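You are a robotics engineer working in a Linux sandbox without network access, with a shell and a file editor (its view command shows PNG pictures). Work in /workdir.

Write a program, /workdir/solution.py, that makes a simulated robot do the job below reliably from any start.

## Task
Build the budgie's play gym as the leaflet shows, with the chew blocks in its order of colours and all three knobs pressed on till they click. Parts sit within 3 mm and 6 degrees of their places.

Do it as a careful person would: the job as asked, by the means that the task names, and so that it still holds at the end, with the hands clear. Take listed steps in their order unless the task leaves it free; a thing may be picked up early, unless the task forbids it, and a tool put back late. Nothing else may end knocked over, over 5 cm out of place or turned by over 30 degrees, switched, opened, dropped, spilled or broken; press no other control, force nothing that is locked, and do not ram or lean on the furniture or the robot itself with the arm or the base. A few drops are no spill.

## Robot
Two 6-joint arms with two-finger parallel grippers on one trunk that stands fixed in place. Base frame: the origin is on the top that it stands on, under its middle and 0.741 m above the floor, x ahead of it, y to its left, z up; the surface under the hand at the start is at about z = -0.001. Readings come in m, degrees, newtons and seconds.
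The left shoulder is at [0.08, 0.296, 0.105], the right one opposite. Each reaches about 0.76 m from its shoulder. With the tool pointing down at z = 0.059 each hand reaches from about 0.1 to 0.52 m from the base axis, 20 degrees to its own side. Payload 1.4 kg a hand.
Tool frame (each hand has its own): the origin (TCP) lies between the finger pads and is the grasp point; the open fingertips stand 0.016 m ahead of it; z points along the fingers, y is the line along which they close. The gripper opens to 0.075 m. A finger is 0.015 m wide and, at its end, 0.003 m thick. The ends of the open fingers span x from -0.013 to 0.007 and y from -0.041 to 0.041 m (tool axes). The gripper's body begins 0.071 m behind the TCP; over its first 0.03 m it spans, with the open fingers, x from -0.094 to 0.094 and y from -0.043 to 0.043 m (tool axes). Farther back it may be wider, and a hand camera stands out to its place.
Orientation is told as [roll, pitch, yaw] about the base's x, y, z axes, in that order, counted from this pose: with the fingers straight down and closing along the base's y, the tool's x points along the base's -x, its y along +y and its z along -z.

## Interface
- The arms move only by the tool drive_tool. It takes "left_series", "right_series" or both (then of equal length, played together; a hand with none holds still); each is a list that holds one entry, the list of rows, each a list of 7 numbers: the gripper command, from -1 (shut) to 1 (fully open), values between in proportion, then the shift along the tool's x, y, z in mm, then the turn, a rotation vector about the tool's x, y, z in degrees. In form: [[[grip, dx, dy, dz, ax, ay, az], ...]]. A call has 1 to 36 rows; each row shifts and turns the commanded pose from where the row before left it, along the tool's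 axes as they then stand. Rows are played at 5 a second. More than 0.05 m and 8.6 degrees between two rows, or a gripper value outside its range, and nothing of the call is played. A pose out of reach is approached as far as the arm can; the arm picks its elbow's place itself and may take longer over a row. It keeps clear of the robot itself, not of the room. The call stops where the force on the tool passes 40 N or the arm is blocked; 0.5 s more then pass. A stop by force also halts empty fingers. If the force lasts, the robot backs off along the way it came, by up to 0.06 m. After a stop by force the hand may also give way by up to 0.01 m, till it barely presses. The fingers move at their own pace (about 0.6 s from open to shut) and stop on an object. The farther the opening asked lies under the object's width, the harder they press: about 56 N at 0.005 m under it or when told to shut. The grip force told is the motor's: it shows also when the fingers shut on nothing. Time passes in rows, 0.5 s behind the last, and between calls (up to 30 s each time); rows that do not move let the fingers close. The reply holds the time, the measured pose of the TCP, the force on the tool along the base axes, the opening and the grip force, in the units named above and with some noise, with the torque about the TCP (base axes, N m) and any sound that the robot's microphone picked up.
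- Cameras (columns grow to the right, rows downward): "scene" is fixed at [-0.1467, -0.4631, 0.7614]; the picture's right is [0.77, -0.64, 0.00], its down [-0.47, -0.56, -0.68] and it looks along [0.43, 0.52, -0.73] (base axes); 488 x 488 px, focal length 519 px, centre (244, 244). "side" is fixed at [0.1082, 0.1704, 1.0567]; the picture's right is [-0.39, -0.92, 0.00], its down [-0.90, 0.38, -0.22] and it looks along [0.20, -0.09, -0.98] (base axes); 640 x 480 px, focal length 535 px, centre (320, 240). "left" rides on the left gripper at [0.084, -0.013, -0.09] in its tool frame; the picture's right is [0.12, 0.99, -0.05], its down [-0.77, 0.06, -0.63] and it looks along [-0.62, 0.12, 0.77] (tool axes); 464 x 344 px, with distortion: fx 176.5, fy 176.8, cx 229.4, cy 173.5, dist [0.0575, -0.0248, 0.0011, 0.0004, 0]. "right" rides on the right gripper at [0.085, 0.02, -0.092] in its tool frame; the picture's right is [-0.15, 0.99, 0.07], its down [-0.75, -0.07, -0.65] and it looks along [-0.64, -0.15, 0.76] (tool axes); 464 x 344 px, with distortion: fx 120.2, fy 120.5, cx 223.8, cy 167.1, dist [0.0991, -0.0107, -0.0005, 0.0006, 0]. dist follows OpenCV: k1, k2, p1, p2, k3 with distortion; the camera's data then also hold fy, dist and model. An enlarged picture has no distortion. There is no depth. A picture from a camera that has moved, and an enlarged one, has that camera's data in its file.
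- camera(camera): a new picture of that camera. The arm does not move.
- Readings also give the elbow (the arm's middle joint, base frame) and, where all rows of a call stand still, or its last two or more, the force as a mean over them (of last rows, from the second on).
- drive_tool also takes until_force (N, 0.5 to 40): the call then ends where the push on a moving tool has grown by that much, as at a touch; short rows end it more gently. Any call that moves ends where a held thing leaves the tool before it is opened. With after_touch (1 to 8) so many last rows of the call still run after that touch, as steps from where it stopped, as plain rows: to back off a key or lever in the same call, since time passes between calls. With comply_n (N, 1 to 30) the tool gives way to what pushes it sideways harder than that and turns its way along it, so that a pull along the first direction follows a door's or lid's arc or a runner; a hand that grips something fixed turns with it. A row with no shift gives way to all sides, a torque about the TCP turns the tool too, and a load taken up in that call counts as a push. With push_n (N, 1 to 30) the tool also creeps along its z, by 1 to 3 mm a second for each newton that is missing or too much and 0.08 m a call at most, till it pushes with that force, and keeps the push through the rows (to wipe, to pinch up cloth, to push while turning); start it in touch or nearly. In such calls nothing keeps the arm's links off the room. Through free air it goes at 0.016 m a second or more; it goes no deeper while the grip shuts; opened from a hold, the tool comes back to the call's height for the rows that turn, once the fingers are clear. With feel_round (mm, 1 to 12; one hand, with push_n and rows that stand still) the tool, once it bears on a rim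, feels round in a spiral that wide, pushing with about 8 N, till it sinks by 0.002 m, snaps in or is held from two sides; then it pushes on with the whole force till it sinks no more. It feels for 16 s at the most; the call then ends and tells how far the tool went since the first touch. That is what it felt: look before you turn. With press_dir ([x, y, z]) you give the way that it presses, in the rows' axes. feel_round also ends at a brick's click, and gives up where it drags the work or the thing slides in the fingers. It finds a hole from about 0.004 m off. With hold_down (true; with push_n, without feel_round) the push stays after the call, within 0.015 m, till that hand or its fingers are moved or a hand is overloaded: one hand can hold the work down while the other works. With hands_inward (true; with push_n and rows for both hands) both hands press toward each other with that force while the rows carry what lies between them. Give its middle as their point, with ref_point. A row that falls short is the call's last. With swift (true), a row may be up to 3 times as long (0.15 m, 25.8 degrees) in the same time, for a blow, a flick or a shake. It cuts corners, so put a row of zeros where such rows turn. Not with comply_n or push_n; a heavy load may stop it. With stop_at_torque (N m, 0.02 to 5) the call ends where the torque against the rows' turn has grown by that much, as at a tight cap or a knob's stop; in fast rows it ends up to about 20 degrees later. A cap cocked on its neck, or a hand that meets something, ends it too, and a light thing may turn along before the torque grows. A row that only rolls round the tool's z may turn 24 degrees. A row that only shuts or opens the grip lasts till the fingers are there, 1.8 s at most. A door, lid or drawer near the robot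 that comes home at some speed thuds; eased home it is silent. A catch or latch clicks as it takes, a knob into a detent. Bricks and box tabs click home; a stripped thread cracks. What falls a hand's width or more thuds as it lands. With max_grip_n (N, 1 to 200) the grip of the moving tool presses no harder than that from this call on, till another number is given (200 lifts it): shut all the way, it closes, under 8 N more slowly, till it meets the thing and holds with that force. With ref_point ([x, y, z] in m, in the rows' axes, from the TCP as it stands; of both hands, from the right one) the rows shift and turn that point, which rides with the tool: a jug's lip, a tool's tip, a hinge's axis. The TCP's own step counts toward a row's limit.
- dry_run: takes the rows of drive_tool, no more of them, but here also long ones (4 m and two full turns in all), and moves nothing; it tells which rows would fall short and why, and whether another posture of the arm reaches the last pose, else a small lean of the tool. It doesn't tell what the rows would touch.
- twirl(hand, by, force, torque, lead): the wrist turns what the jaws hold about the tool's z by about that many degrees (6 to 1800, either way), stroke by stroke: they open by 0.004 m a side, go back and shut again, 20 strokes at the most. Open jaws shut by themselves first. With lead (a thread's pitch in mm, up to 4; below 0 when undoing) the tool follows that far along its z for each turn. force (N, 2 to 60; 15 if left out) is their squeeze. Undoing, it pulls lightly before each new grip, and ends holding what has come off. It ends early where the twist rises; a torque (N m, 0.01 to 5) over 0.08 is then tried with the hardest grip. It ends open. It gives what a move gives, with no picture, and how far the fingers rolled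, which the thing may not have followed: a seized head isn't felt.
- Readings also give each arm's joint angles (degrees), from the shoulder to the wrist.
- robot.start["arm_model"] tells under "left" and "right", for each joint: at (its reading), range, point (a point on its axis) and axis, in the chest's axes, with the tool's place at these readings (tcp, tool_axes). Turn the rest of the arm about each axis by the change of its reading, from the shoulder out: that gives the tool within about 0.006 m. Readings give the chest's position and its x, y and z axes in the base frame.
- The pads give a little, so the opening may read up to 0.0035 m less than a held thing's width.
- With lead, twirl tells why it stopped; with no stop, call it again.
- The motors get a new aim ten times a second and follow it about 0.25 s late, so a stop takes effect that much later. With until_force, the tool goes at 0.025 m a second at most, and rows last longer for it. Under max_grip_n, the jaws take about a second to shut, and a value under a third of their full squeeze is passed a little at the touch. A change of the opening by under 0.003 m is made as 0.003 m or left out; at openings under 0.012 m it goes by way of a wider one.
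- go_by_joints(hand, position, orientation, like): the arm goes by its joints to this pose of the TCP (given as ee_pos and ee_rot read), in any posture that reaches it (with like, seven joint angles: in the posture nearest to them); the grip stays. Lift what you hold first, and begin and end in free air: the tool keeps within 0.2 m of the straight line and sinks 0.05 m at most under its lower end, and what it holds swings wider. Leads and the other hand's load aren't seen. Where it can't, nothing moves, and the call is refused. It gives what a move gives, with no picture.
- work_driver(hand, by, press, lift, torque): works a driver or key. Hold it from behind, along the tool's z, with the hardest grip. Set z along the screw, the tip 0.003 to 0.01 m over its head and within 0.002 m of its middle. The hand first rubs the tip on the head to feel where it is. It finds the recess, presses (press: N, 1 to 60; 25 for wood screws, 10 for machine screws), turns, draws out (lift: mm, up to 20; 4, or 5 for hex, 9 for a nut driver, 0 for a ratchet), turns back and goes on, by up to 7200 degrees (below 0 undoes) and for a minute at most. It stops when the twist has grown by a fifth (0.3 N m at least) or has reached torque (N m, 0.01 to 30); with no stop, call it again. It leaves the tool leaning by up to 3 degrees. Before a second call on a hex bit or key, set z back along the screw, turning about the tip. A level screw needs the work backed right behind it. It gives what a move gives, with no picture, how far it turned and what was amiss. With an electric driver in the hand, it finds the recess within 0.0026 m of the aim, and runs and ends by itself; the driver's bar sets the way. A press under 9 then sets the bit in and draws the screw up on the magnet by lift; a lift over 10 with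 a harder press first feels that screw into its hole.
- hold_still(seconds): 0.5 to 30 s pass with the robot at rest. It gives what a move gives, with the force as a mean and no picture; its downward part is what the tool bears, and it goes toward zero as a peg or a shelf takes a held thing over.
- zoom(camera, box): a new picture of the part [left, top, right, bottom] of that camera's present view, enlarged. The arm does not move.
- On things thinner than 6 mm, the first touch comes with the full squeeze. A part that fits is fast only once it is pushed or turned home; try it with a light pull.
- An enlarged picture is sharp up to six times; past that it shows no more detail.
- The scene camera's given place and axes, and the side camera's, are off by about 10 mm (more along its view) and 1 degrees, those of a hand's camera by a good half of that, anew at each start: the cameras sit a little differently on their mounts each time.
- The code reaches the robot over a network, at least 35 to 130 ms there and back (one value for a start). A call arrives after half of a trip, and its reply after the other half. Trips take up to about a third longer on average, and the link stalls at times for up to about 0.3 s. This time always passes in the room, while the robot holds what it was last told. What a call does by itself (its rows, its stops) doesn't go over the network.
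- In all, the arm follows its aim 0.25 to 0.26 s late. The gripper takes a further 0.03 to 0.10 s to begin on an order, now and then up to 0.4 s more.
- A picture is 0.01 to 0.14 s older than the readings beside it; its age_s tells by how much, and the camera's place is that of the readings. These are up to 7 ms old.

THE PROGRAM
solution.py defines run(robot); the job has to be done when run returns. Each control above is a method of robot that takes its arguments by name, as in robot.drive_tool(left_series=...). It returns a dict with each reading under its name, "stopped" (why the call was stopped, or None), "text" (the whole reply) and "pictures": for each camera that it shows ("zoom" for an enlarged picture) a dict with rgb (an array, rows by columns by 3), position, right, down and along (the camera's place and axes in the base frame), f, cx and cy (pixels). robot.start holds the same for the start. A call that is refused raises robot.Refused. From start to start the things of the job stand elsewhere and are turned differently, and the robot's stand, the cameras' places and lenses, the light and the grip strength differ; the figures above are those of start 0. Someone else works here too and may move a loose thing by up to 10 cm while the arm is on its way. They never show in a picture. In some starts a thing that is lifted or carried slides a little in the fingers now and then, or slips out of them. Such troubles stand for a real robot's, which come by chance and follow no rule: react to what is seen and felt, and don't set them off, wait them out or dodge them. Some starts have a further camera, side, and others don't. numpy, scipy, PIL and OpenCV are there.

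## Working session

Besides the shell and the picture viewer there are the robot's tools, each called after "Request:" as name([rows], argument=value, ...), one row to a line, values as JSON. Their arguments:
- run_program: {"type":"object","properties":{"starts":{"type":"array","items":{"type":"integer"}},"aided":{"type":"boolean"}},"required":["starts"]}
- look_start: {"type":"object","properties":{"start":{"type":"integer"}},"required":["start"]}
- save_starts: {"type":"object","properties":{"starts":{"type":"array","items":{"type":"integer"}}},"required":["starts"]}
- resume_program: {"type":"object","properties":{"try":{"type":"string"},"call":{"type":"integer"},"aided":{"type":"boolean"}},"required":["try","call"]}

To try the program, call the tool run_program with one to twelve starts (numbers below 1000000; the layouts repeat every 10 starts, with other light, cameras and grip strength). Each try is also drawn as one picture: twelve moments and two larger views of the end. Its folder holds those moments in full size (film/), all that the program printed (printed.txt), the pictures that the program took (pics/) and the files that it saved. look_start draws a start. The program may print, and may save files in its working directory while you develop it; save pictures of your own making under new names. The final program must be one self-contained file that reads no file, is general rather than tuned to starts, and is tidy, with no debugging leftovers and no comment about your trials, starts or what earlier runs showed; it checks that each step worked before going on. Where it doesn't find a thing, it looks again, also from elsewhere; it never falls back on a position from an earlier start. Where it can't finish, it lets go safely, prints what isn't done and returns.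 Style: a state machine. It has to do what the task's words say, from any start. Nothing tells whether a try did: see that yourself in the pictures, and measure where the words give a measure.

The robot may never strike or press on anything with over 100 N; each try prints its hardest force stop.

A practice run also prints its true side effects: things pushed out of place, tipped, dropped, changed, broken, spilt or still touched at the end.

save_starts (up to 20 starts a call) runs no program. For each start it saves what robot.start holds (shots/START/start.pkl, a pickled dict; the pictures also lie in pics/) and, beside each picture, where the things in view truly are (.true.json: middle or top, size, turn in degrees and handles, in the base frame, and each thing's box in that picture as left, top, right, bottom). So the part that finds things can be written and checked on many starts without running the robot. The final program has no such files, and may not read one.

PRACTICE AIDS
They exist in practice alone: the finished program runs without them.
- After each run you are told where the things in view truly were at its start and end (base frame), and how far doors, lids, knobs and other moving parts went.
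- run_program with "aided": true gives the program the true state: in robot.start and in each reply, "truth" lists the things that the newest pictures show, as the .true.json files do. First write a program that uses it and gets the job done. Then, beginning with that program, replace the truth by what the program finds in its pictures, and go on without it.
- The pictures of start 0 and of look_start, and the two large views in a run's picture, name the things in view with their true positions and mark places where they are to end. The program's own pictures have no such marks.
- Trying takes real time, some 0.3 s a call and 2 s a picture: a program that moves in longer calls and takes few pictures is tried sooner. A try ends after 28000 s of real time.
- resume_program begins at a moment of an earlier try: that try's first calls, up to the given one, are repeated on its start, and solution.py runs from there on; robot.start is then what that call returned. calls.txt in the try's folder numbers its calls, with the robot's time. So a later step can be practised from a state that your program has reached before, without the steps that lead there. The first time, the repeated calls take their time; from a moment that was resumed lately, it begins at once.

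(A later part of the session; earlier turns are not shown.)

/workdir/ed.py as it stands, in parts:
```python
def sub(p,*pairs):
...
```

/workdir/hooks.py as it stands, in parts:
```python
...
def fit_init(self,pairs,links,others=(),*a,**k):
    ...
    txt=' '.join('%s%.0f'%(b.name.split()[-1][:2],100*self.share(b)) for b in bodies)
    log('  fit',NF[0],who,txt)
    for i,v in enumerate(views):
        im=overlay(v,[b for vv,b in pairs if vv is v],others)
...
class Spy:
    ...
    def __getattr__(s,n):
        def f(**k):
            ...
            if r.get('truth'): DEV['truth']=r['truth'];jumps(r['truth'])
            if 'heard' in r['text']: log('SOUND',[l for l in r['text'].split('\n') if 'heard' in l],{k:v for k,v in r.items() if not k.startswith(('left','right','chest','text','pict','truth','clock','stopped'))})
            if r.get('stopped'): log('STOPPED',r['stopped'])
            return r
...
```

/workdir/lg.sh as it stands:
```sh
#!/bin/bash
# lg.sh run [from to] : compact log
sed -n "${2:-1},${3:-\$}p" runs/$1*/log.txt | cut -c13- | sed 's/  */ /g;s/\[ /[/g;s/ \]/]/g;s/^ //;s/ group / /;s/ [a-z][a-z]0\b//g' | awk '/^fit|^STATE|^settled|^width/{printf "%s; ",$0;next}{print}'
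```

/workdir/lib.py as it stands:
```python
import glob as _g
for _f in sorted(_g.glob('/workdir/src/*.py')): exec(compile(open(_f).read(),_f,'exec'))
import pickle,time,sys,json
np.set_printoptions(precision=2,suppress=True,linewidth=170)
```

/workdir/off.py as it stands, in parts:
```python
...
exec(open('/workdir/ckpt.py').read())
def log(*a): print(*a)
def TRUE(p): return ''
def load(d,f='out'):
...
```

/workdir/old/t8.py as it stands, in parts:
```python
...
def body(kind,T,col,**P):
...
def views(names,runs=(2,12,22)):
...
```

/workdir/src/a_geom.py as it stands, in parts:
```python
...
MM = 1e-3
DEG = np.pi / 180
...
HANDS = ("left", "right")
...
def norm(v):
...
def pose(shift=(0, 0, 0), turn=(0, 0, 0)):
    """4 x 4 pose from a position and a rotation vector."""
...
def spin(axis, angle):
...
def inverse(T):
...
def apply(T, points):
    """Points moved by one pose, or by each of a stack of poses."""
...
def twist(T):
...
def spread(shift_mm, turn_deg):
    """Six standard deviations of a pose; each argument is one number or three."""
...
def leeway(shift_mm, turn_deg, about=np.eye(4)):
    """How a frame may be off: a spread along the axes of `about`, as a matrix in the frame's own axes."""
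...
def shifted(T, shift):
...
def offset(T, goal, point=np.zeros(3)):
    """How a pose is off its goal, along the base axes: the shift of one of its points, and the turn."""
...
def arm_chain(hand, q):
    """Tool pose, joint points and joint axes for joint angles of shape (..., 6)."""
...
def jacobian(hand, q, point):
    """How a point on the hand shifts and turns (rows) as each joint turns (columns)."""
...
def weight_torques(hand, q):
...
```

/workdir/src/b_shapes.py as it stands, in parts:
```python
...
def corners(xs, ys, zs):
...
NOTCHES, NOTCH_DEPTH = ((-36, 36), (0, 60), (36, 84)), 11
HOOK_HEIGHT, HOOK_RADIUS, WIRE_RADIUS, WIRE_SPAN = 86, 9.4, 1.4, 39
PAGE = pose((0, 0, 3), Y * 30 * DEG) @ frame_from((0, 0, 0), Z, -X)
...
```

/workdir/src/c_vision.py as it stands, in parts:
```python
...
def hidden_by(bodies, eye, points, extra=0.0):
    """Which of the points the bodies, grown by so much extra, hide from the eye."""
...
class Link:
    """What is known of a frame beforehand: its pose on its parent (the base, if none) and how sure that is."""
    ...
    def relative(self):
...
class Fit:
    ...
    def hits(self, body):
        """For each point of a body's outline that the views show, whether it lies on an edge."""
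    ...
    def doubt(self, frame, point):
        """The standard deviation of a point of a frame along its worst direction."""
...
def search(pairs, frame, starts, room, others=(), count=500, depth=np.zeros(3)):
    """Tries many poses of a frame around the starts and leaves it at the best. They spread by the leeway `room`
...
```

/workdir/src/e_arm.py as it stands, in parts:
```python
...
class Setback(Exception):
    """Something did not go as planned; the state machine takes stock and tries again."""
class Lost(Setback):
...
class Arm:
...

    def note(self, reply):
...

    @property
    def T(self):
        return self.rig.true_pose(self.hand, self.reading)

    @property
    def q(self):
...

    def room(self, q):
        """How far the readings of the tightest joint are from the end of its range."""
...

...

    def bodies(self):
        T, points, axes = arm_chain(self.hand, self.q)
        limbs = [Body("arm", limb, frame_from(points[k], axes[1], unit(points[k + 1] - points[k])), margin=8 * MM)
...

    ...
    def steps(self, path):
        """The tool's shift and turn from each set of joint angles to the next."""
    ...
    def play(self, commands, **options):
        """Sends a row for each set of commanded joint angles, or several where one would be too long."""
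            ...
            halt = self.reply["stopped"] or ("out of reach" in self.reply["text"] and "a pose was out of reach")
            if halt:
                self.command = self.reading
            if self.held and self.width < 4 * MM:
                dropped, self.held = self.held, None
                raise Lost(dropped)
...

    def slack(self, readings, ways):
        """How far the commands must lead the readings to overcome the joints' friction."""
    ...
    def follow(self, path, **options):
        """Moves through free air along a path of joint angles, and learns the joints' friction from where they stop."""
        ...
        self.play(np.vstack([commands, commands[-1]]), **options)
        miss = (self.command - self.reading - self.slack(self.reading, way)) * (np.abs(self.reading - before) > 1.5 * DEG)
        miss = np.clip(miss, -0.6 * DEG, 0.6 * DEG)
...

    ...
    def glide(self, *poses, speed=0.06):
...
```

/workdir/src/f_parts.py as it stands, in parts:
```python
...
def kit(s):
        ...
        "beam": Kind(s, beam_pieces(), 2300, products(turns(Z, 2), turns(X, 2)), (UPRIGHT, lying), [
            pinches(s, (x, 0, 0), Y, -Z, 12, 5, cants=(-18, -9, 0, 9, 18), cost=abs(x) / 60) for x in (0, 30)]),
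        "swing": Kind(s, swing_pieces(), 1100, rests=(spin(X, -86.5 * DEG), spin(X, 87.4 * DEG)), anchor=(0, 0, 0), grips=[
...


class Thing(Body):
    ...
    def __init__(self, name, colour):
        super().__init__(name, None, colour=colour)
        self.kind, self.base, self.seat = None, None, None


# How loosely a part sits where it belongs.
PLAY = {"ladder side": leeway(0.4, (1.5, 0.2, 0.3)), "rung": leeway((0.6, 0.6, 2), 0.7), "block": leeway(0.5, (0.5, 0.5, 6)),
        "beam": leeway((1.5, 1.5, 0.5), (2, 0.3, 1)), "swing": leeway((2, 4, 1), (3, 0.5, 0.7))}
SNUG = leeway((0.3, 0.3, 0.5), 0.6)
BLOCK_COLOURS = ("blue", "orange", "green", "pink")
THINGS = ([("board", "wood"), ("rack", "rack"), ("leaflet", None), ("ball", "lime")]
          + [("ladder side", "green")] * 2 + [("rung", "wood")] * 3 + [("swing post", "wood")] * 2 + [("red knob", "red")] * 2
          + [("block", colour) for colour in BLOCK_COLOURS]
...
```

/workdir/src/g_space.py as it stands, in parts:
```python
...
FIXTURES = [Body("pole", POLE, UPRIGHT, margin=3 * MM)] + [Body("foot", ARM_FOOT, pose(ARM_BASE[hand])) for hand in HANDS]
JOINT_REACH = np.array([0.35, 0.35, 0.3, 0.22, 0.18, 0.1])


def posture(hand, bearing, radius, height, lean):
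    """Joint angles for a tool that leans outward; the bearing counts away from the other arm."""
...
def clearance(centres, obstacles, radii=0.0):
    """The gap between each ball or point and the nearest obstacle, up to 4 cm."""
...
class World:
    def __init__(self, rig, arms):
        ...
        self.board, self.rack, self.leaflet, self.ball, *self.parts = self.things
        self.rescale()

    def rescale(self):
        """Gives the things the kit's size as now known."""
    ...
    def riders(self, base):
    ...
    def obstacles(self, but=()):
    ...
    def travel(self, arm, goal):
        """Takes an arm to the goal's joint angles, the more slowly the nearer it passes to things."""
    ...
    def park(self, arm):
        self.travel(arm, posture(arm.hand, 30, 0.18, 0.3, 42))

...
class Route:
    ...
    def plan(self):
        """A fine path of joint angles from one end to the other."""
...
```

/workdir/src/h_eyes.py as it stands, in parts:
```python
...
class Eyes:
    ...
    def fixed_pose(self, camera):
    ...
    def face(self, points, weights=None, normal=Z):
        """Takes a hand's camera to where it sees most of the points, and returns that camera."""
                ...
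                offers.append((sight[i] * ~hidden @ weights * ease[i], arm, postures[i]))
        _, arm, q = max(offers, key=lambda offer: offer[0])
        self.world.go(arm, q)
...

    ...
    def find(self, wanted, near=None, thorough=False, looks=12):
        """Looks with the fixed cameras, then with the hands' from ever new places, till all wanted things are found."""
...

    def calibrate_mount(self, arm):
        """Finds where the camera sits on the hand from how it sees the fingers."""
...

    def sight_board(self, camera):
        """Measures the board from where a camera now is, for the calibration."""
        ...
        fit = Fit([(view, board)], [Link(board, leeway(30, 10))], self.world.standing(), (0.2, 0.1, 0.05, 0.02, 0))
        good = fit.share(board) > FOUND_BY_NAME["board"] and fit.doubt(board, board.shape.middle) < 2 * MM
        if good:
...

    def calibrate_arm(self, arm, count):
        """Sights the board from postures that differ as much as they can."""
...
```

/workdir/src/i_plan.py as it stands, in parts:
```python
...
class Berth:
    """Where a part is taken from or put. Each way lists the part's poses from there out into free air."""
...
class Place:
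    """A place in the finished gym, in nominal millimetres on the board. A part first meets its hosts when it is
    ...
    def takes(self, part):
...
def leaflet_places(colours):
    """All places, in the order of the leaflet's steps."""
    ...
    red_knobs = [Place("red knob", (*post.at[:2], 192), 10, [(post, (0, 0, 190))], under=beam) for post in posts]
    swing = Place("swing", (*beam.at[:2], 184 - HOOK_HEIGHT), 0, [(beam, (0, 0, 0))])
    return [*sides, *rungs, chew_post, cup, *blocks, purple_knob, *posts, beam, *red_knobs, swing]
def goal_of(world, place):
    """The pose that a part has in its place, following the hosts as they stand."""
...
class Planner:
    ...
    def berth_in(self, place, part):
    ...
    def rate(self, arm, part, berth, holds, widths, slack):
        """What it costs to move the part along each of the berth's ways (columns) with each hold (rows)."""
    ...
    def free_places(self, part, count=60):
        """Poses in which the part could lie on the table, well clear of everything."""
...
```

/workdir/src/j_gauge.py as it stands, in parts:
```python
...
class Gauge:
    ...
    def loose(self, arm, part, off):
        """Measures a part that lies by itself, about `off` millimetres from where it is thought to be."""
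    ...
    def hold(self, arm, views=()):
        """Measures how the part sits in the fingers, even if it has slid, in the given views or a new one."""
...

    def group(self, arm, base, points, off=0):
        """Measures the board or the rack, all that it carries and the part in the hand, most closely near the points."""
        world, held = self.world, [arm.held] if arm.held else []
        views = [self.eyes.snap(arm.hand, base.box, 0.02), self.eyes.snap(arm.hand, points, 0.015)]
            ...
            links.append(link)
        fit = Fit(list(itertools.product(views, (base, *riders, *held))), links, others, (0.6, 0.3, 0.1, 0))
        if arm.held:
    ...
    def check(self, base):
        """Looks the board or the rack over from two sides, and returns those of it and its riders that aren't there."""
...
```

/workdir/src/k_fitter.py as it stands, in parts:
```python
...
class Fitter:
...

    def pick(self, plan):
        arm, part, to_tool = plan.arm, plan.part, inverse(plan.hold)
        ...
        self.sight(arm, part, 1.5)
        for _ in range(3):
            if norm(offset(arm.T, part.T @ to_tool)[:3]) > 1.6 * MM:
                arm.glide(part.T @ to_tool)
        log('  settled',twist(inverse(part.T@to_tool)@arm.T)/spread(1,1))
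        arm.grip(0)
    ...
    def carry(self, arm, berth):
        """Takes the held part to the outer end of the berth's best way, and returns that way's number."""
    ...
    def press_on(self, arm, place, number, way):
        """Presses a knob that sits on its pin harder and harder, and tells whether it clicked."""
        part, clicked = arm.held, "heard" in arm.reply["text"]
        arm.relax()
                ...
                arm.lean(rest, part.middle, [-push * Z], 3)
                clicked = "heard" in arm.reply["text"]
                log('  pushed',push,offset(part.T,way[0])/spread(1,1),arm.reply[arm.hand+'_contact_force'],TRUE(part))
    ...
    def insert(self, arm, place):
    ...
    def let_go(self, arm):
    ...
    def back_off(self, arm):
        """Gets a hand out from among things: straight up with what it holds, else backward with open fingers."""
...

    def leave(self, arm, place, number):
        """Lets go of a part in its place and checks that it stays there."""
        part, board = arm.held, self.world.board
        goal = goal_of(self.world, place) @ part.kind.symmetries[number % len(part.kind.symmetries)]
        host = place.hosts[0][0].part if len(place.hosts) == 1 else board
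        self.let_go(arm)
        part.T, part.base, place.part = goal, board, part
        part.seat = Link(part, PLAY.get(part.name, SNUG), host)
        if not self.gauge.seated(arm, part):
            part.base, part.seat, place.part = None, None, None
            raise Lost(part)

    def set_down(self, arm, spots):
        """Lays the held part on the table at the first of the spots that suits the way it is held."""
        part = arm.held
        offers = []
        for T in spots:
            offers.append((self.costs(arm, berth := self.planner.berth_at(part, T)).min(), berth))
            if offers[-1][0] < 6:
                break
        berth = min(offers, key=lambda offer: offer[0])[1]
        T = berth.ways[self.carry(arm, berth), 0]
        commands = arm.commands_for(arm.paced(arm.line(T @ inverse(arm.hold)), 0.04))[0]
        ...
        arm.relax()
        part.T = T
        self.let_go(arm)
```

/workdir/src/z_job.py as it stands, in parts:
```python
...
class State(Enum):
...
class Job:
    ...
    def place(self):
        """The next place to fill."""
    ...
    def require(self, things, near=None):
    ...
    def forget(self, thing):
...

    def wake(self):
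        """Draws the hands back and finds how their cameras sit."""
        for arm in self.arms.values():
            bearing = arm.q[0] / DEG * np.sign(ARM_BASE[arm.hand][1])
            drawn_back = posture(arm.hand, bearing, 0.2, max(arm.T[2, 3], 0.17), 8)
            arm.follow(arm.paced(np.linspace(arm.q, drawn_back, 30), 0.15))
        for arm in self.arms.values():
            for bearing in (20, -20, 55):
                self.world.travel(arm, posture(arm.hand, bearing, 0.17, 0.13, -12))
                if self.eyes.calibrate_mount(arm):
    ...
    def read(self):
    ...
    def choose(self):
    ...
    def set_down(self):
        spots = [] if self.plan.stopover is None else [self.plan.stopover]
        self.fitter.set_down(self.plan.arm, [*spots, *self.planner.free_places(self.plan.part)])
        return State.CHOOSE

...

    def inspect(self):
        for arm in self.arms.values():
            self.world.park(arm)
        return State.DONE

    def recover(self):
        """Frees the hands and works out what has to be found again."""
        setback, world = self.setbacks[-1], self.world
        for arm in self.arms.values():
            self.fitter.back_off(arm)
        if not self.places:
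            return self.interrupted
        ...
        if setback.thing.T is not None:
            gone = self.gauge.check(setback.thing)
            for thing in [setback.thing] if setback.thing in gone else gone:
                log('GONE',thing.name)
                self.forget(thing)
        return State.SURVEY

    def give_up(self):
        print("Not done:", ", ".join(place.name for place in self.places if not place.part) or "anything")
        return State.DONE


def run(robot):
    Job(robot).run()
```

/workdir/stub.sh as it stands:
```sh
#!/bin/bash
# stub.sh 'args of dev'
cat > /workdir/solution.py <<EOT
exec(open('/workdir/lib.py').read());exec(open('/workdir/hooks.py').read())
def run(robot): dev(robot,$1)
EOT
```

View /workdir/v/a.png

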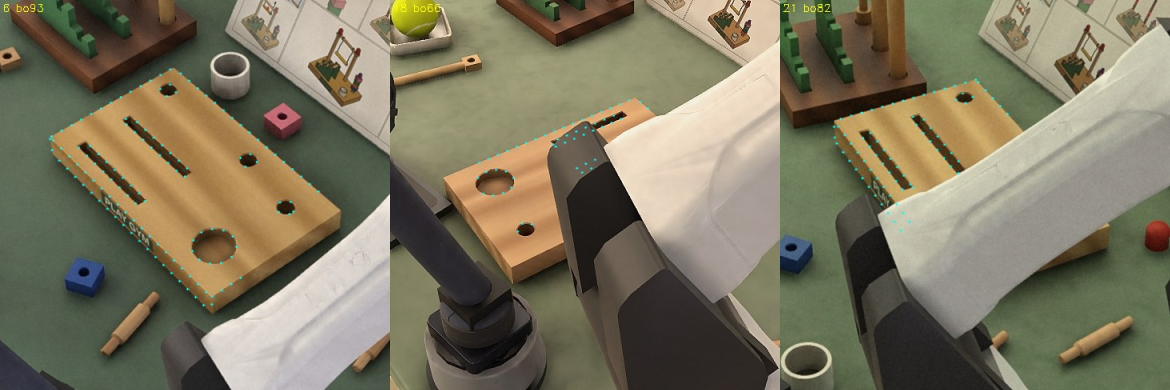

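```bash
cd /workdir && cat ed.py && cat > /tmp/e.py <<'E'
import sys;sys.path.insert(0,'/workdir')
from ed import sub
sub('b','HOOK_HEIGHT, HOOK_RADIUS, WIRE_RADIUS, WIRE_SPAN = 86, 9.4, 1.4, 39','HOOK_HEIGHT, HOOK_SEAT, HOOK_RADIUS, WIRE_RADIUS, WIRE_SPAN = 86, 87, 9.4, 1.4, 39')
sub('f','"swing": leeway((2, 4, 1), (3, 0.5, 0.7))}','"swing": leeway((3, 1, 0.7), (2, 0.5, 0.7), pose(HOOK_SEAT * MM * Z))}')
sub('g','''        self.rescale()

    def rescale''','''        self.rest = {hand: posture(hand, *RESTS[0]) for hand in HANDS}
        self.rescale()

    def rescale''',
'self.travel(arm, posture(arm.hand, 30, 0.18, 0.3, 42))','self.travel(arm, self.rest[arm.hand])',
'''0.18, 0.1])
''','''0.18, 0.1])
RESTS = [(bearing, *reach) for bearing in (30, 50, 70) for reach in ((0.18, 0.3, 42), (0.18, 0.22, 25), (0.28, 0.24, 25))]
''')
sub('h','''    def calibrate_mount''','''    def choose_rest(self, arm):
        """Picks the resting posture in which an arm hides least of the gym from the fixed cameras."""
        board, q = self.world.board, np.array([posture(arm.hand, *rest) for rest in RESTS])
        points = apply(board.T, corners((-0.1, 0, 0.1), (-0.07, 0, 0.07), (0.03, 0.12)))
        hidden = [np.mean([hidden_by(arm.bodies(rest), self.fixed_pose(camera)[:3, 3], points) for camera in self.fixed]) for rest in q]
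        cramped = self.world.gaps(arm, q, WIDE_OPEN, self.world.obstacles())[0] < 0.035
        self.world.rest[arm.hand] = q[np.argmin(hidden + 2 * cramped + 0.01 * np.arange(len(q)))]

    def calibrate_mount''',
'fit.doubt(board, board.shape.middle) < 2 * MM','fit.doubt(board, board.shape.middle) < (2 if arm else 4) * MM',
'''        _, arm, q = max(offers, key''','''        if not offers:
            raise Setback("no hand's camera can get a view")
        _, arm, q = max(offers, key''')
sub('e','''    def bodies(self):
        T, points, axes = arm_chain(self.hand, self.q)''','''    def bodies(self, q=None):
        T, points, axes = arm_chain(self.hand, self.q if q is None else q)''',
'''        miss = (self.command - self.reading - self.slack''','''        log(None,self.hand,*way,*weight_torques(self.hand,self.reading),*(self.command-self.reading)/DEG,*(self.reading-before)/DEG,*self.slack(self.reading,way)/DEG,*self.reading/DEG)
        miss = (self.command - self.reading - self.slack''',
'''            if halt:
                self.command = self.reading
''','''            if halt:
                log('HALT',self.reply['text'][:300].split('clock')[0],self.command/DEG,self.reading/DEG)
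                self.command = self.reading
''')
sub('i','''swing = Place("swing", (*beam.at[:2], 184 - HOOK_HEIGHT), 0, [(beam, (0, 0, 0))])''','''swing = Place("swing", (*beam.at[:2], 186 - HOOK_SEAT), 0)''',
'''    to_hooks = pose((HOOK_HEIGHT + 2)…    return Berth(np.array(ways)''','''    to_hooks = pose(HOOK_SEAT * scale * MM * Z)
    round_the_beam = ((0, 2), (1, 13), (6, 21), (15, 23), (24, 15), (24, -4), (13, -24))
    angles = [(side * first, side * last) for side in (1, -1) for first in (30, 40, 50, 58, 66, 76) for last in (10, 20, 30, 40, 50) if last <= first]
    ways = [[goal @ to_hooks @ spin(X, -angle * DEG) @ pose(np.r_[0, shift] * scale * MM) @ inverse(to_hooks)
             for angle, shift in ((last, (0, 0)), ((first + last) / 2, (0, 1)), *((first, shift) for shift in round_the_beam))]
            for first, last in angles]
    return Berth(np.array(ways)''')
sub('f','cost=abs(x) / 60) for x in (0, 30)','cost=abs(x) / 15) for x in (0, 25)')
sub('j','''    def group(self, arm, base, points, off=0):''','''    def group(self, arm, base, points, off=0, unsure=None):''',
'''most closely near the points."""''','''most closely near the points.
        The base may be `off` millimetres away, and the part `unsure` may sit farther from its seat than usual."""''',
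'''        fit = Fit(list(itertools.product(views''','''        if unsure:
            search([(view, unsure) for view in views[:2]], unsure, [unsure.T], 1.5 * unsure.seat.leeway, others)
        fit = Fit(list(itertools.product(views''',
'''    def check(self, base):…                return True
        return False
''','''    def missing(self, base):
        """Looks the board or the rack over from several sides, and returns those of it and its riders that aren't there."""
        group = [base, *self.world.riders(base)]
        points, best = np.array([body.middle for body in group] + [*base.box]), {}
        for _ in range(4):
            fit = self.group(self.world.arms[self.eyes.face(points)], base, points, 8)
            best |= {body: max(fit.share(body), best.get(body, 0)) for body in group if len(fit.hits(body)) > 40}
            unseen = [body.box for body in group if best.get(body, 0) < 0.6]
            if not unseen:
                break
            points = np.vstack(unseen)
        return [body for body, share in best.items() if share < (0.6 if body is base else 0.45)]

    def on_seat(self, part, arm=None):
        """Whether a part is seen at its seat on the board, by the given arm from where it is or else from elsewhere."""
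        best = 0
        for look in range(3):
            far = look > 0 or arm is None
            viewer = self.world.arms[self.eyes.face(part.box)] if far else arm
            part.T = part.seat.parent.T @ part.seat.mean
            share = self.group(viewer, self.world.board, part.box, 5 * far, part if far else None).share(part)
            log('  sits %.2f'%share,part.deviation/spread(1,1),TRUE(part))
            best = max(best, share)
            if share > 0.6 and part.in_place:
                break
        return best > 0.58
''')
sub('f','''        self.kind, self.base, self.seat = None, None, None
''','''        self.kind, self.base, self.seat = None, None, None

    @property
    def deviation(self):
        return offset(self.seat.relative(), self.seat.mean, self.shape.middle)

    @property
    def in_place(self):
        return norm(self.deviation[:3]) < 3 * MM and norm(self.deviation[3:]) < 6 * DEG
''')
sub('k','''        for _ in range(3):
            if norm(offset(arm.T, part.T @ to_tool)[:3]) > 1.6 * MM:
                arm.glide(part.T @ to_tool)
''','''        self.close_in(arm, part.T @ to_tool)
''',
'''    def pick(self, plan):''','''    def close_in(self, arm, T):
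        """Brings the open fingers to a pose. Where they stay to one side of it, they draw back and aim past it."""
        aim = T
        for attempt in range(3):
            miss = (inverse(T) @ arm.T)[:3, 3]
            if attempt and norm(miss[:2]) > 3 * MM:
                aim = aim @ pose(-0.6 * miss * [1, 1, 0])
                arm.glide(aim @ pose(-0.01 * Z), aim)
            elif norm(miss) > 1.6 * MM:
                arm.glide(aim)
        if norm(offset(arm.T, T)[:3]) > 9 * MM:
            raise Setback("the fingers did not get round the part")

    def pick(self, plan):''',
'part, clicked = arm.held, "heard" in arm.reply["text"]','part, clicked = arm.held, arm.clicked',
'clicked = "heard" in arm.reply["text"]','clicked = arm.clicked',
'''    def hang(self, arm, place):…        self.leave(arm, place, number)
''','''    def steer(self, arm, place, number, stages, tolerance=1.5 * MM, bias=0.0):
        """Takes the swing through stages of its way and sets its hooks true with the wrist, `bias` toward their tips.
        Returns how far the hooks are off, along the swing's own axes."""
        swing, hooks = arm.held, HOOK_SEAT * self.world.scale * MM * Z

        def miss():
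            return twist(inverse(way[stages[-1]] @ pose(hooks - bias * Y)) @ swing.T @ pose(hooks))

        way, weights = self.planner.berth_in(place, swing).ways[number], np.array([1, 1, 0.3, 0.01, 0.04, 0.04])
        arm.glide(*way[stages] @ pose(-bias * Y) @ inverse(arm.hold), speed=0.05)
        for _ in range(3):
            for _ in range(3):
                if norm(miss() * weights) > tolerance:
                    J = np.kron(np.eye(2), swing.T[:3, :3].T) @ jacobian(arm.hand, arm.q, apply(swing.T, hooks))
                    turn = np.linalg.lstsq(J[:, 3:] * weights[:, None], -miss() * weights, rcond=0.15)[0]
                    arm.follow((arm.q + np.r_[0, 0, 0, turn])[None])
            way = self.look(arm, place, number)
            log('  stage',stages,miss()/spread(1,1))
            if norm(miss() * weights) < 1.5 * tolerance:
                break
        return miss()[:3]

    def hang(self, arm, place):
        """Brings the swing's hooks round the beam and lets it down. If that fails, they go back the way they came."""
        number = self.carry(arm, self.planner.berth_in(place, arm.held))
        self.look(arm, place, number, 4)
        try:
            self.steer(arm, place, number, [8], 3 * MM)
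            self.steer(arm, place, number, [7, 6, 5, 4], 2 * MM)
            for bias in (0, 2 * MM, -2 * MM):
                self.steer(arm, place, number, [3], bias=bias)
                if self.steer(arm, place, number, [2], 3 * MM, bias)[2] < 5 * MM and self.steer(arm, place, number, [1, 0], MM)[2] < 5 * MM:
                    return self.leave(arm, place, number)
                self.steer(arm, place, number, [2, 3, 4], 3 * MM)
            raise Setback("the swing's hooks would not go round the beam")
        finally:
            if arm.held:
                way = self.planner.berth_in(place, arm.held).ways[number]
                arm.glide(*way[norm(way[:, :3, 3] - arm.held.T[:3, 3]).argmin():] @ inverse(arm.hold), speed=0.05)
''',
'''    def leave(self, arm, place, number):…            raise Lost(part)
''','''    def leave(self, arm, place, number):
        """Lets go of a part in its place and checks that it stays there."""
        part = arm.held
        self.let_go(arm)
        if not self.confirm(part, place, number, None if part.name == "swing" else arm):
            raise Lost(part)

    def confirm(self, part, place, number=0, arm=None):
        """Looks whether a part sits in a place, and if so counts it as fitted. One that sits askew counts as loose."""
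        host = place.hosts[0][0].part if len(place.hosts) == 1 else self.world.board
        part.T = goal_of(self.world, place) @ part.kind.symmetries[number % len(part.kind.symmetries)]
        part.base, part.seat = self.world.board, Link(part, PLAY.get(part.name, SNUG), host)
        seen = self.gauge.on_seat(part, arm)
        if seen and (part.in_place or part.name == "swing"):
            place.part = part
            return True
        part.base, part.seat = None, None
        if seen:
            raise Setback(f"the {part.name} sits askew")
        return False
''',
'''        berth = min(offers, key=lambda offer: offer[0])[1]
''','''        if not offers:
            raise Setback("there is no free place on the table")
        berth = min(offers, key=lambda offer: offer[0])[1]
''',
'''        part.T = T
        self.let_go(arm)
''','''        part.T = T
        self.let_go(arm)

    def lower(self, arm):
        """Lets the held part down onto whatever lies under it."""
        drops = np.arange(0, 0.5, MM)
        points = apply(arm.held.T, arm.held.shape.skin) - drops[:, None, None] * Z
        gaps = np.minimum(clearance(points, self.world.obstacles()), points[..., 2] - self.world.rig.table).min(1)
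        arm.glide(shifted(arm.T, -drops[np.argmax(gaps < MM)] * Z))
        self.let_go(arm)
''')
sub('e','''    def room(self, q):''','''    @property
    def clicked(self):
        return any(sound in (self.reply.get("heard") or "") for sound in ("snap", "click"))

    def room(self, q):''')
sub('z','''            for arm in self.arms.values():
                for camera in eyes.fixed:
                    eyes.sight_board(camera)
                eyes.calibrate_arm(arm, count)
                world.park(arm)
''','''            for arm in self.arms.values():
                for camera in eyes.fixed:
                    eyes.sight_board(camera)
                eyes.calibrate_arm(arm, count)
                eyes.choose_rest(arm)
                world.park(arm)
''',
'''    def inspect(self):
        for arm in self.arms.values():
            self.world.park(arm)
        return State.DONE
''','''    def inspect(self):
        """Looks the finished gym over and takes the hands away."""
        self.take_stock(self.world.board)
        if self.place:
            raise Setback(f"the {self.place.name} is no longer in its place")
        self.park()
        askew = [place.name for place in self.places if not place.part.in_place]
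        log('FINAL',*['%s %.1f/%.0f'%(p.name[-4:],norm(p.part.deviation[:3])*1e3,norm(p.part.deviation[3:])/DEG) for p in self.places])
        print(f"Built, but not seen to sit true: {', '.join(askew)}" if askew else "The play gym is built.")
        return State.DONE
''',
'''            gone = self.gauge.check(setback.thing)
            for thing in [setback.thing] if setback.thing in gone else gone:
                log('GONE',thing.name)
                self.forget(thing)
''','''            self.take_stock(setback.thing)
''',
'''    def wake(self):''','''    def take_stock(self, base):
        """Forgets the board or the rack if it has gone, or else those things on it that have."""
        gone = self.gauge.missing(base)
        for thing in [base] if base in gone else gone:
            log('GONE',thing.name)
            self.forget(thing)

    def park(self):
        for arm in self.arms.values():
            self.world.park(arm)

    def wake(self):''',
'''        for arm in self.arms.values():
            self.world.park(arm)
        self.require([self.world.board, self.world.rack], self.last_seen)
        self.eyes.find(self.world.parts, self.last_seen, thorough=self.plan is not None)
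''','''        """Finds whatever is not found yet. A part that is nowhere on the table may have dropped into its place."""
        self.park()
        self.require([self.world.board, self.world.rack], self.last_seen)
        self.eyes.find(self.world.parts, self.last_seen, thorough=self.plan is not None)
        if self.plan and self.plan.part.T is None and self.place and self.place.takes(self.plan.part):
            if not self.fitter.confirm(self.plan.part, self.place):
                self.plan.part.T = None
''',
'''        setback, world = self.setbacks[-1], self.world
''','''        setback = self.setbacks[-1]
''',
'''    def give_up(self):
        print("Not done:", ", ".join(place.name for place in self.places if not place.part) or "anything")
''','''    def give_up(self):
        """Lays down what the hands hold, takes them away and tells what is left."""
        fitter = self.fitter
        for arm in self.arms.values():
            with suppress(Setback, self.robot.Refused):
                fitter.back_off(arm)
            for get_rid_of_part in (fitter.set_down, fitter.set_down, fitter.lower, fitter.let_go):
                with suppress(Setback, self.robot.Refused):
                    if arm.held:
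                        get_rid_of_part(arm)
            with suppress(Setback, self.robot.Refused):
                self.world.park(arm)
        left = [place.name for place in self.places or leaflet_places(BLOCK_COLOURS) if not place.part]
        print("Not done:", ", ".join(left) or "the last check")
''',
'''        spots = [] if self.plan.stopover is None else [self.plan.stopover]
        self.fitter.set_down(self.plan.arm, [*spots, *self.planner.free_places(self.plan.part)])
''','''        self.fitter.set_down(self.plan.arm, self.plan.stopover)
''')
sub('k','''    def set_down(self, arm, spots):
        """Lays the held part on the table at the first of the spots that suits the way it is held."""
        part = arm.held
        offers = []
        for T in spots:''','''    def set_down(self, arm, spot=None):
        """Lays the held part on the table, at the spot if that suits the way it is held."""
        part, offers = arm.held, []
        for T in [spot] * (spot is not None) + [*self.planner.free_places(part)]:''')
E
python3 /tmp/e.py; head -20 src/a_geom.py
```

```text
def sub(p,*pairs):
    import glob
    p=glob.glob('/workdir/src/'+p+'*')[0];s=open(p).read()
    for a,b in zip(pairs[::2],pairs[1::2]):
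        if '…' in a:
            x,y=a.split('…');i=s.index(x);j=s.index(y,i+len(x))+len(y);s=s[:i]+b+s[j:]
        else:
            assert a in s,(p,a)
            s=s.replace(a,b)
    open(p,'w').write(s)
import itertools
from dataclasses import dataclass, field
from enum import Enum, auto

import cv2
import numpy as np
from scipy.optimize import least_squares
from scipy.spatial import ConvexHull
from scipy.spatial.transform import Rotation

MM = 1e-3
DEG = np.pi / 180
X, Y, Z = np.eye(3)
HANDS = ("left", "right")


# ---------------------------------------------------------------- poses

def norm(v):
    return np.linalg.norm(v, axis=-1)
```

```bash
cd /workdir && cat > /tmp/e.py <<'E'
import sys;sys.path.insert(0,'/workdir')
from ed import sub
sub('a','from dataclasses','from contextlib import suppress\nfrom dataclasses')
sub('z','''A part that is nowhere on the table may have dropped into its place."""''','''A part that was lost may have dropped into its place."""''',
'''        self.eyes.find(self.world.parts, self.last_seen, thorough=self.plan is not None)
        if self.plan and self.plan.part.T''','''        if self.plan and self.plan.part.T''',
'''                self.plan.part.T = None
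''','''                self.plan.part.T = None
        self.eyes.find(self.world.parts, self.last_seen, thorough=self.plan is not None)
''')
s=open('hooks.py').read()
s=s.replace("def log(*a): print(","FF=open('follow.txt','w')\ndef log(*a):\n    if a[0] is None: return print(a[1],*['%.3f'%x for x in a[2:]],file=FF,flush=True)\n    print(")
s=s.replace("log('SOUND',[l for l in r['text'].split('\\n') if 'heard' in l],{k:v for k,v in r.items() if not k.startswith(('left','right','chest','text','pict','truth','clock','stopped'))})","log('SOUND',r.get('heard'))")
s=s.replace("    log('  fit',NF[0],who,txt)\n","    if who=='identify' and self.share(bodies[0])<0.45: return\n    log('  fit',NF[0],who,txt)\n")
open('hooks.py','w').write(s)
E
python3 /tmp/e.py; cat > /tmp/p.py <<'E'
exec(open('/workdir/off.py').read())
job=load('027_start140','ck901');t=time.time();job.choose();print(time.time()-t)
p=job.plan;b=job.planner.berth_in(job.place,p.part)
c=job.planner.rate(p.arm,p.part,b,p.hold[None],np.array([.014]),RELEASE_SLACK)[0]
ang=[(side * first, side * last) for side in (1, -1) for first in (30, 40, 50, 58, 66, 76) for last in (10, 20, 30, 40, 50) if last <= first]
print([(a,round(x,1)) for a,x in zip(ang,c) if np.isfinite(x)])
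for a in job.arms.values(): job.eyes.choose_rest(a);print(job.world.rest[a.hand]/DEG)
E
python3 /tmp/p.py; ./stub.sh "('027',{140:901})"
```

```text
PLACE swing left 5.8 
0.710310697555542
[((40, 30), np.float64(5.1)), ((40, 40), np.float64(7.0)), ((50, 30), np.float64(4.2)), ((50, 40), np.float64(5.8)), ((50, 50), np.float64(8.4)), ((58, 30), np.float64(4.2)), ((58, 40), np.float64(5.9)), ((58, 50), np.float64(8.4)), ((66, 30), np.float64(4.2)), ((66, 40), np.float64(5.9)), ((66, 50), np.float64(8.5)), ((76, 30), np.float64(4.4)), ((76, 40), np.float64(6.1)), ((76, 50), np.float64(8.6))]
[ 30.   -32.9   90.69  80.21   0.    -0.  ]
[-30.   -32.9   90.69  80.21  -0.     0.  ]
```

Request:
resume_program(try="027_start140", call=901, aided=true)

```text
start 140: the program ran to its end; ended at 1184 s after 138 calls; force stops 0; side effects: none; picture: runs/028_start140/film.png
truly, at the start (base frame, m): play gym board middle [0.304, 0.16, 0.015], turned -174.0 degrees; swing post middle [0.485, 0.461, 0.103], turned -79.0 degrees; swing post middle [0.47, 0.34, 0.103], turned 99.0 degrees; top beam middle [0.214, 0.35, 0.006], turned 170.0 degrees; yellow swing middle [0.394, -0.272, 0.009], turned -78.0 degrees; ladder side middle [0.422, 0.407, 0.054], turned 83.0 degrees; ladder side middle [0.371, 0.413, 0.054], turned 83.0 degrees; ladder rung middle [0.162, 0.004, 0.006], turned -96.0 degrees; ladder rung middle [0.256, -0.044, 0.006], turned -99.0 degrees; ladder rung middle [0.204, -0.138, 0.006], turned -90.0 degrees; chew post middle [0.477, 0.4, 0.065], turned -113.0 degrees; orange chew block middle [0.447, -0.07, 0.009], turned -83.0 degrees; blue chew block middle [0.345, -0.116, 0.009], turned -23.0 degrees; green chew block middle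 [0.183, -0.315, 0.009], turned 71.0 degrees; pink chew block middle [0.502, -0.142, 0.009], turned -118.0 degrees; treat cup middle [0.398, -0.167, 0.017], turned -155.0 degrees
truly, at the end (base frame, m): play gym board middle [0.304, 0.16, 0.015], turned -174.0 degrees; swing post middle [0.285, 0.098, 0.107], turned -142.0 degrees; swing post middle [0.427, 0.114, 0.107], turned 67.0 degrees; top beam middle [0.348, 0.139, 0.036], turned -172.0 degrees; yellow swing middle [0.337, 0.104, 0.045], turned -168.0 degrees; ladder side middle [0.352, 0.231, 0.061], turned -174.0 degrees; ladder side middle [0.359, 0.17, 0.061], turned -174.0 degrees; ladder rung middle [0.319, 0.198, 0.097], turned -174.0 degrees; ladder rung middle [0.392, 0.204, 0.048], turned -174.0 degrees; ladder rung middle [0.355, 0.2, 0.072], turned -174.0 degrees; chew post middle [0.208, 0.103, 0.069], turned -161.0 degrees; orange chew block middle [0.208, 0.104, 0.053], turned 6.0 degrees; blue chew block middle [0.208, 0.103, 0.072], turned 5.0 degrees; green chew block middle [0.207, 0.103, 0.09], turned 96.0 degrees; pink chew block middle [0.208, 0.103, 0.109], turned -83.0 degrees; treat cup middle [0.206, 0.193, 0.035], turned -103.0 degrees
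PICK: a pose was out of reach
FIT: a pose was out of reach
SURVEY: no swing is to be found
SURVEY: no swing is to be found
SURVEY: no swing is to be found
SURVEY: no swing is to be found
SURVEY: no swing is to be found
SURVEY: no swing is to be found
SURVEY: no swing is to be found
Not done: swing
```

```bash
cd /workdir && ./lg.sh 028 1 75 | cut -c1-420 | sed 's/ si[0-9]*//g;s/ ru[0-9]*//g;s/ bl[0-9]*//g'
```

```text
STATE CHOOSE ck901; PLACE swing left 5.8 
STATE PICK ; MOVED top beam [348. 139. 36.] 0 by 159
HALT [-62.26 38.09 67.96 66.65 -10.28 -68.3] [-69.03 1.59 31.89 86.47 -23.38 -41.62]
SETBACK a pose was out of reach
STATE RECOVER ; STATE SURVEY ; STATE CHOOSE ck906; PLACE swing left 6.4 
STATE PICK ; fit 1 loose sw77; moved [0.33 -0.27 0.5 -0.31 -0.01 -0.01]
fit 2 loose sw73; moved [2.34 1.25 -0.47 -0.34 0.07 0.2]
settled [1.23 2.75 -1.33 -0.8 0.43 1.45]; width 12.9 of 14.3; fit 3 hold sw74; fit 4 hold sw75; fit 5 hold sw75; fit 6 hold sw75; hold [-0.67 0.34 0.12 1.7 -0.16 -0.58]
STATE FIT ; fit 7 hold sw63; fit 8 hold sw66; fit 9 hold sw68; fit 10 hold sw67; hold [-0.03 -0.06 0.1 -0.31 -0.22 0.21]
fit 11 bo81 po75 po63 kn4 be15 cu94 kn72 sw71; seen [2.78 41.09 -0.29 20.68 0.74 -0.67] T[-1. -1. -1.] 51
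fit 12 bo89 po77 po88 be17 cu93 kn67 sw72; seen [-10.92 41.32 -1.36 22.36 3.24 -2.46] T[-1. -0. -1.] 52
stage [8] [8.37 -4.65 -3.69 -2.56 0.64 -2.7]
fit 13 bo88 po78 po87 kn1 be14 cu94 kn68 sw72; seen [-11.08 41.61 -1.35 22.53 3.29 -2.45] T[-1. -0. -0.] 52
stage [8] [8.47 -4.61 -3.91 -2.73 0.6 -2.72]
fit 14 bo90 po78 po89 kn1 be15 cu94 kn68 sw73; seen [-11.06 41.97 -1.42 22.74 3.32 -2.35] T[-1. -0. -0.] 52
stage [8] [8.33 -4.49 -4.21 -2.94 0.53 -2.67]
fit 15 bo87 po73 po63 kn4 be11 cu78 kn71 sw74; seen [-9.33 12.9 25.98 22.91 3.91 -1.45] T[-1. -1. -1.] 53
stage [7, 6, 5, 4] [7.5 0.36 -10.08 -3.16 -0.39 -2.37]
fit 16 bo86 po71 po79 kn4 be12 cu78 kn71 sw70; seen [-9.28 13.04 25.83 22.73 3.81 -1.53] T[-1. -1. -1.] 53
stage [7, 6, 5, 4] [7.61 0.11 -10.24 -2.97 -0.29 -2.36]
fit 17 bo86 po71 po77 kn4 be11 cu78 kn71 sw70; seen [-9.3 13.05 25.85 22.71 3.84 -1.58] T[-1. -1. -1.] 53
stage [7, 6, 5, 4] [7.66 0.08 -10.24 -2.97 -0.28 -2.39]
fit 18 bo87 po71 po80 kn6 be14 cu76 kn71 sw74; seen [-9.57 19.82 24.98 22.1 3.34 -2.33] T[-1. -1. -1.] 53
stage [3] [8.58 0.48 -7.84 -2.31 0.51 -2.63]
fit 19 bo86 po69 po81 kn5 be14 cu78 kn70 sw73; seen [-9.61 20. 24.89 22.07 3.38 -2.32] T[-1. -1. -1.] 53
stage [3] [8.53 0.39 -8.03 -2.28 0.48 -2.67]
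fit 20 bo85 po70 po50 kn6 kn7 be14 cu76 kn69 sw72; seen [-9.67 20.06 24.92 22.02 3.36 -2.34] T[-1. -1. -1.] 53
stage [3] [8.64 0.25 -8.07 -2.24 0.51 -2.67]
fit 21 bo85 po75 po73 kn2 be17 cu86 kn67 sw73; seen [-2.37 25.33 23.52 21.24 2.44 -0.88] T[-1. -1. -1.] 52
stage [2] [0.36 -1.9 -1.19 -1.37 0.19 -1.03]
fit 22 bo79 po73 po87 be10 cu92 kn64 sw72; seen [-13.45 4.91 -4.7 2.87 3.57 -2.48] T[-0. 0. -0.] 33
stage [1, 0] [10.65 2.1 -7.3 -3.18 -1.59 -3.81]
fit 23 bo82 po75 po86 be9 cu92 kn64 sw69; seen [-12.04 4.79 -4.59 2.82 2.94 -2.52] T[-0. 0. -0.] 32
stage [1, 0] [10.11 2.07 -7.06 -3.07 -1.04 -3.52]
fit 24 bo78 po77 po86 kn1 be12 cu92 kn67 sw69; seen [-11.99 4.81 -4.6 2.76 2.94 -2.55] T[-0. 0. -0.] 32
stage [1, 0] [10.06 1.96 -7.07 -3.01 -1.03 -3.55]
MOVED yellow swing [337. 104. 45.] 92 by 104
fit 25 bo80 po88 po76 kn9 be13 cu96 kn89 sw20;ts 0.20 [6.14 -3.05 0.33 -3.44 0.05 0.22] T[-12. -4. -102.] 92
fit 26 bo80 po89 po78 kn2 kn4 be12 cu94 kn75 sw23;ts 0.23 [-1.61 -2.21 0.27 -2.87 0.07 -0.16] T[-20. -4. -102.] 92
HALT [-5.95 8.1 72.5 87.78 27.66 -20.83] [0.76 2.1 75.24 86.89 22.25 -15.19]
```

```bash
cd /workdir && cat > solution.py <<'E'
exec(open('/workdir/lib.py').read());exec(open('/workdir/hooks.py').read())
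def run(robot):
    job=Job(robot);arm=job.arms['left']
    def short(r): return [l for l in r['text'].split('\n') if not l.startswith(('left_','right_','chest'))]
    def sync():
        r=arm.reply
        try:
            c=arm.reading
            arm.note(robot.go_by_joints(hand='left',position=r['left_ee_pos'],orientation=r['left_ee_rot'],like=r['left_joint angles']))
            arm.command=c
            log('sync',short(arm.reply),(arm.reading-c)/DEG,arm.width)
        except robot.Refused as e: log('refused',e)
    def probe():
        for b in (10,45):
            q=posture('left',b,.2,.3,30)
            arm.play(np.vstack([np.linspace(arm.command,q,12)[1:],q,q]));log('probe',(arm.command-arm.reading)/DEG)
    probe();sync();probe()
    for k in range(2):
        q=arm.command+np.array([0,-8,-25,45,0,0])*DEG
        rows=np.insert(arm.steps(np.linspace(arm.command,q,12))/spread(1,1),0,1,1)
        arm.note(robot.drive_tool(left_series=[rows.tolist()]));log(short(arm.reply),q/DEG,arm.reading/DEG)
        arm.command=arm.reading
        if k==0: probe()
        sync();probe()
    for lean in (0,30,60,90):
        q=posture('left',10,.25+lean*.002,.3,lean)
        arm.play(np.vstack([np.linspace(arm.command,q,12)[1:],q,q]))
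        for j in (3,4,5):
          out=[]
          for d in (-3,0,3,0,-1,-2,-1):
            c=q+np.eye(6)[j]*d*DEG;arm.play(np.array([c,c]));out.append((c-arm.reading)[j]/DEG)
          log(lean,j,weight_torques('left',q)[j].round(2),np.array(out))
E
```

```text
(no output)
```

Request:
run_program(starts=[0], aided=true)

```text
start 0: the program crashed; ended at 16 s after 7 calls; force stops 0; side effects: none; picture: runs/029_start0/film.png
truly, at the start (base frame, m): play gym board middle [0.304, 0.16, 0.015], turned -174.0 degrees; swing post middle [0.485, 0.461, 0.103], turned -79.0 degrees; swing post middle [0.47, 0.34, 0.103], turned 99.0 degrees; top beam middle [0.214, 0.35, 0.006], turned 170.0 degrees; yellow swing middle [0.394, -0.272, 0.009], turned -78.0 degrees; ladder side middle [0.422, 0.407, 0.054], turned 83.0 degrees; ladder side middle [0.371, 0.413, 0.054], turned 83.0 degrees; ladder rung middle [0.162, 0.004, 0.006], turned -96.0 degrees; ladder rung middle [0.256, -0.044, 0.006], turned -99.0 degrees; ladder rung middle [0.204, -0.138, 0.006], turned -90.0 degrees; chew post middle [0.477, 0.4, 0.065], turned -113.0 degrees; orange chew block middle [0.447, -0.07, 0.009], turned -83.0 degrees; blue chew block middle [0.345, -0.116, 0.009], turned -23.0 degrees; green chew block middle [0.183, -0.315, 0.009], turned 71.0 degrees; pink chew block middle [0.502, -0.142, 0.009], turned -118.0 degrees; treat cup middle [0.398, -0.167, 0.017], turned -155.0 degrees
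truly, at the end (base frame, m): play gym board middle [0.304, 0.16, 0.015], turned -174.0 degrees; swing post middle [0.485, 0.461, 0.103], turned -79.0 degrees; swing post middle [0.47, 0.34, 0.103], turned 99.0 degrees; top beam middle [0.214, 0.35, 0.006], turned 170.0 degrees; yellow swing middle [0.394, -0.272, 0.009], turned -78.0 degrees; ladder side middle [0.422, 0.407, 0.054], turned 83.0 degrees; ladder side middle [0.371, 0.413, 0.054], turned 83.0 degrees; ladder rung middle [0.162, 0.004, 0.006], turned -96.0 degrees; ladder rung middle [0.256, -0.044, 0.006], turned -99.0 degrees; ladder rung middle [0.204, -0.138, 0.006], turned -90.0 degrees; chew post middle [0.477, 0.4, 0.065], turned -113.0 degrees; orange chew block middle [0.447, -0.07, 0.009], turned -83.0 degrees; blue chew block middle [0.345, -0.116, 0.009], turned -23.0 degrees; green chew block middle [0.183, -0.315, 0.009], turned 71.0 degrees; pink chew block middle [0.502, -0.142, 0.009], turned -118.0 degrees; treat cup middle [0.398, -0.167, 0.017], turned -155.0 degrees
Traceback (most recent call last):
  File "solution.py", line 23, in run
    if k==0: probe()
             ~~~~~^^
  File "solution.py", line 16, in probe
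    arm.play(np.vstack([np.linspace(arm.command,q,12)[1:],q,q]));log('probe',(arm.command-arm.reading)/DEG)
    ~~~~~~~~^^^^^^^^^^^^^^^^^^^^^^^^^^^^^^^^^^^^^^^^^^^^^^^^^^^^
  File "/workdir/src/e_arm.py", line 103, in play
    raise Setback(halt)
<run_path>.Setback: a pose was out of reach
```

```bash
cd /workdir && ./lg.sh 029
```

```text
probe [0.37 0.21 0.41 1.38 0.03 0.64]
probe [0.04 0.18 0.06 0.95 0.4 0.62]
sync ['clock: 7.3'] [-0.13 -0.02 0.04 -0.02 -0.21 -0.02] 0.075
probe [0.14 -0.33 0.23 1.19 -0.36 -0.55]
probe [-0.14 0.39 -0.01 0.91 0.41 0.47]
['clock: 14.6', 'left hand out of reach, approached as far as the arm can: row 1 (row 1: joint 4 at its end (1 is at the shoulder); short by 0.018 m and 1.0 degrees)', "left joints allow a turn about the tool's z of: [130.0, -130.0]"] [45. -26.53 53.43 133. -0. -0.] [45.14 -18.93 78.47 87.06 -0.41 -0.47]
HALT [10. -18.53 78.43 88. 0. 0.] [33.35 -18.84 79.26 86.89 0.61 0.63]
```

```bash
cd /workdir && cat > /tmp/e.py <<'E'
import sys;sys.path.insert(0,'/workdir')
from ed import sub
sub('e','''        self.command, self.opening = self.reading, WIDE_OPEN
''','''        self.command, self.adrift, self.opening = self.reading, True, WIDE_OPEN
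''','''    def play(self, commands, **options):
        """Sends a row for each set of commanded joint angles, or several where one would be too long."""
''','''    def anchor(self):
        """Commands the pose that is read. Rows count from the commanded pose, and after a halt that isn't known."""
        position, orientation, like = (self.reply[f"{self.hand}_{name}"] for name in ("ee_pos", "ee_rot", "joint angles"))
        with suppress(self.robot.Refused):
            self.note(self.reply)
            reply = self.robot.go_by_joints(hand=self.hand, position=position, orientation=orientation, like=like)
            self.command, self.adrift = self.reading, bool(reply["stopped"])
            self.note(reply)
        log('  anchor',self.adrift,(self.command-self.reading)/DEG)

    def play(self, commands):
        """Sends a row for each set of commanded joint angles, or several where one would be too long."""
        if self.adrift:
            self.anchor()
''','.tolist()]}, **options))','.tolist()]}))',
'''                log('HALT',self.reply['text'][:300].split('clock')[0],self.command/DEG,self.reading/DEG)
                self.command = self.reading
''','''                log('HALT',[l for l in self.reply['text'].split('\\n') if 'reach' in l],self.command/DEG,self.reading/DEG)
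                self.command, self.adrift = self.reading, True
''','def follow(self, path, **options)','def follow(self, path)','commands[-1]]), **options)','commands[-1]]))')
E
python3 /tmp/e.py; cat > solution.py <<'E'
exec(open('/workdir/lib.py').read());exec(open('/workdir/hooks.py').read())
def run(robot):
    job=Job(robot)
    for hand in HANDS:
      arm=job.arms[hand]
      for lean,r in ((0,.25),(30,.25),(60,.3),(90,.35)):
        q=posture(hand,40,r,.2+lean*.002,lean)
        arm.play(np.vstack([np.linspace(arm.command,q,12)[1:],q,q]))
        for j,roll in ((3,0),(4,0),(5,0),(4,40),(5,70)):
          out=[];q0=q+np.eye(6)[j]*roll*DEG
          for d in (-3,0,3,0,-1,-2,-1):
            c=q0+np.eye(6)[j]*d*DEG;arm.play(np.array([c,c]));out.append((c-arm.reading)[j]/DEG)
          log(hand,lean,j,weight_torques(hand,q0)[j].round(2),np.array(out[1:]).round(1))
E
```

```text
(no output)
```

Request:
run_program(starts=[1], aided=true)

```text
start 1: the program ran to its end; ended at 322 s after 290 calls; force stops 0; side effects: none; picture: runs/030_start1/film.png
truly, at the start (base frame, m): play gym board middle [0.39, -0.235, 0.013], turned -69.0 degrees; swing post middle [0.438, 0.143, 0.095], turned 66.0 degrees; swing post middle [0.468, 0.034, 0.095], turned -122.0 degrees; top beam middle [0.144, -0.107, 0.004], turned -23.0 degrees; yellow swing middle [0.548, -0.481, 0.008], turned -52.0 degrees; ladder side middle [0.403, 0.075, 0.05], turned 105.0 degrees; ladder side middle [0.358, 0.062, 0.05], turned 105.0 degrees; ladder rung middle [0.252, -0.38, 0.005], turned -85.0 degrees; ladder rung middle [0.341, -0.453, 0.005], turned -58.0 degrees; ladder rung middle [0.414, -0.547, 0.005], turned -37.0 degrees; chew post middle [0.453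, 0.088, 0.059], turned 86.0 degrees; orange chew block middle [0.546, -0.305, 0.007], turned -128.0 degrees; blue chew block middle [0.208, -0.582, 0.007], turned -78.0 degrees; green chew block middle [0.535, -0.372, 0.007], turned -72.0 degrees; pink chew block middle [0.189, -0.334, 0.007], turned 160.0 degrees; treat cup middle [0.406, -0.709, 0.015], turned -165.0 degrees
truly, at the end (base frame, m): play gym board middle [0.39, -0.235, 0.013], turned -69.0 degrees; swing post middle [0.438, 0.143, 0.095], turned 66.0 degrees; swing post middle [0.468, 0.034, 0.095], turned -122.0 degrees; top beam middle [0.144, -0.107, 0.004], turned -23.0 degrees; yellow swing middle [0.548, -0.481, 0.008], turned -52.0 degrees; ladder side middle [0.403, 0.075, 0.05], turned 105.0 degrees; ladder side middle [0.358, 0.062, 0.05], turned 105.0 degrees; ladder rung middle [0.252, -0.38, 0.005], turned -85.0 degrees; ladder rung middle [0.341, -0.453, 0.005], turned -58.0 degrees; ladder rung middle [0.414, -0.547, 0.005], turned -37.0 degrees; chew post middle [0.453, 0.088, 0.059], turned 86.0 degrees; orange chew block middle [0.546, -0.305, 0.007], turned -128.0 degrees; blue chew block middle [0.208, -0.582, 0.007], turned -78.0 degrees; green chew block middle [0.535, -0.372, 0.007], turned -72.0 degrees; pink chew block middle [0.189, -0.334, 0.007], turned 160.0 degrees; treat cup middle [0.406, -0.709, 0.015], turned -165.0 degrees
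```

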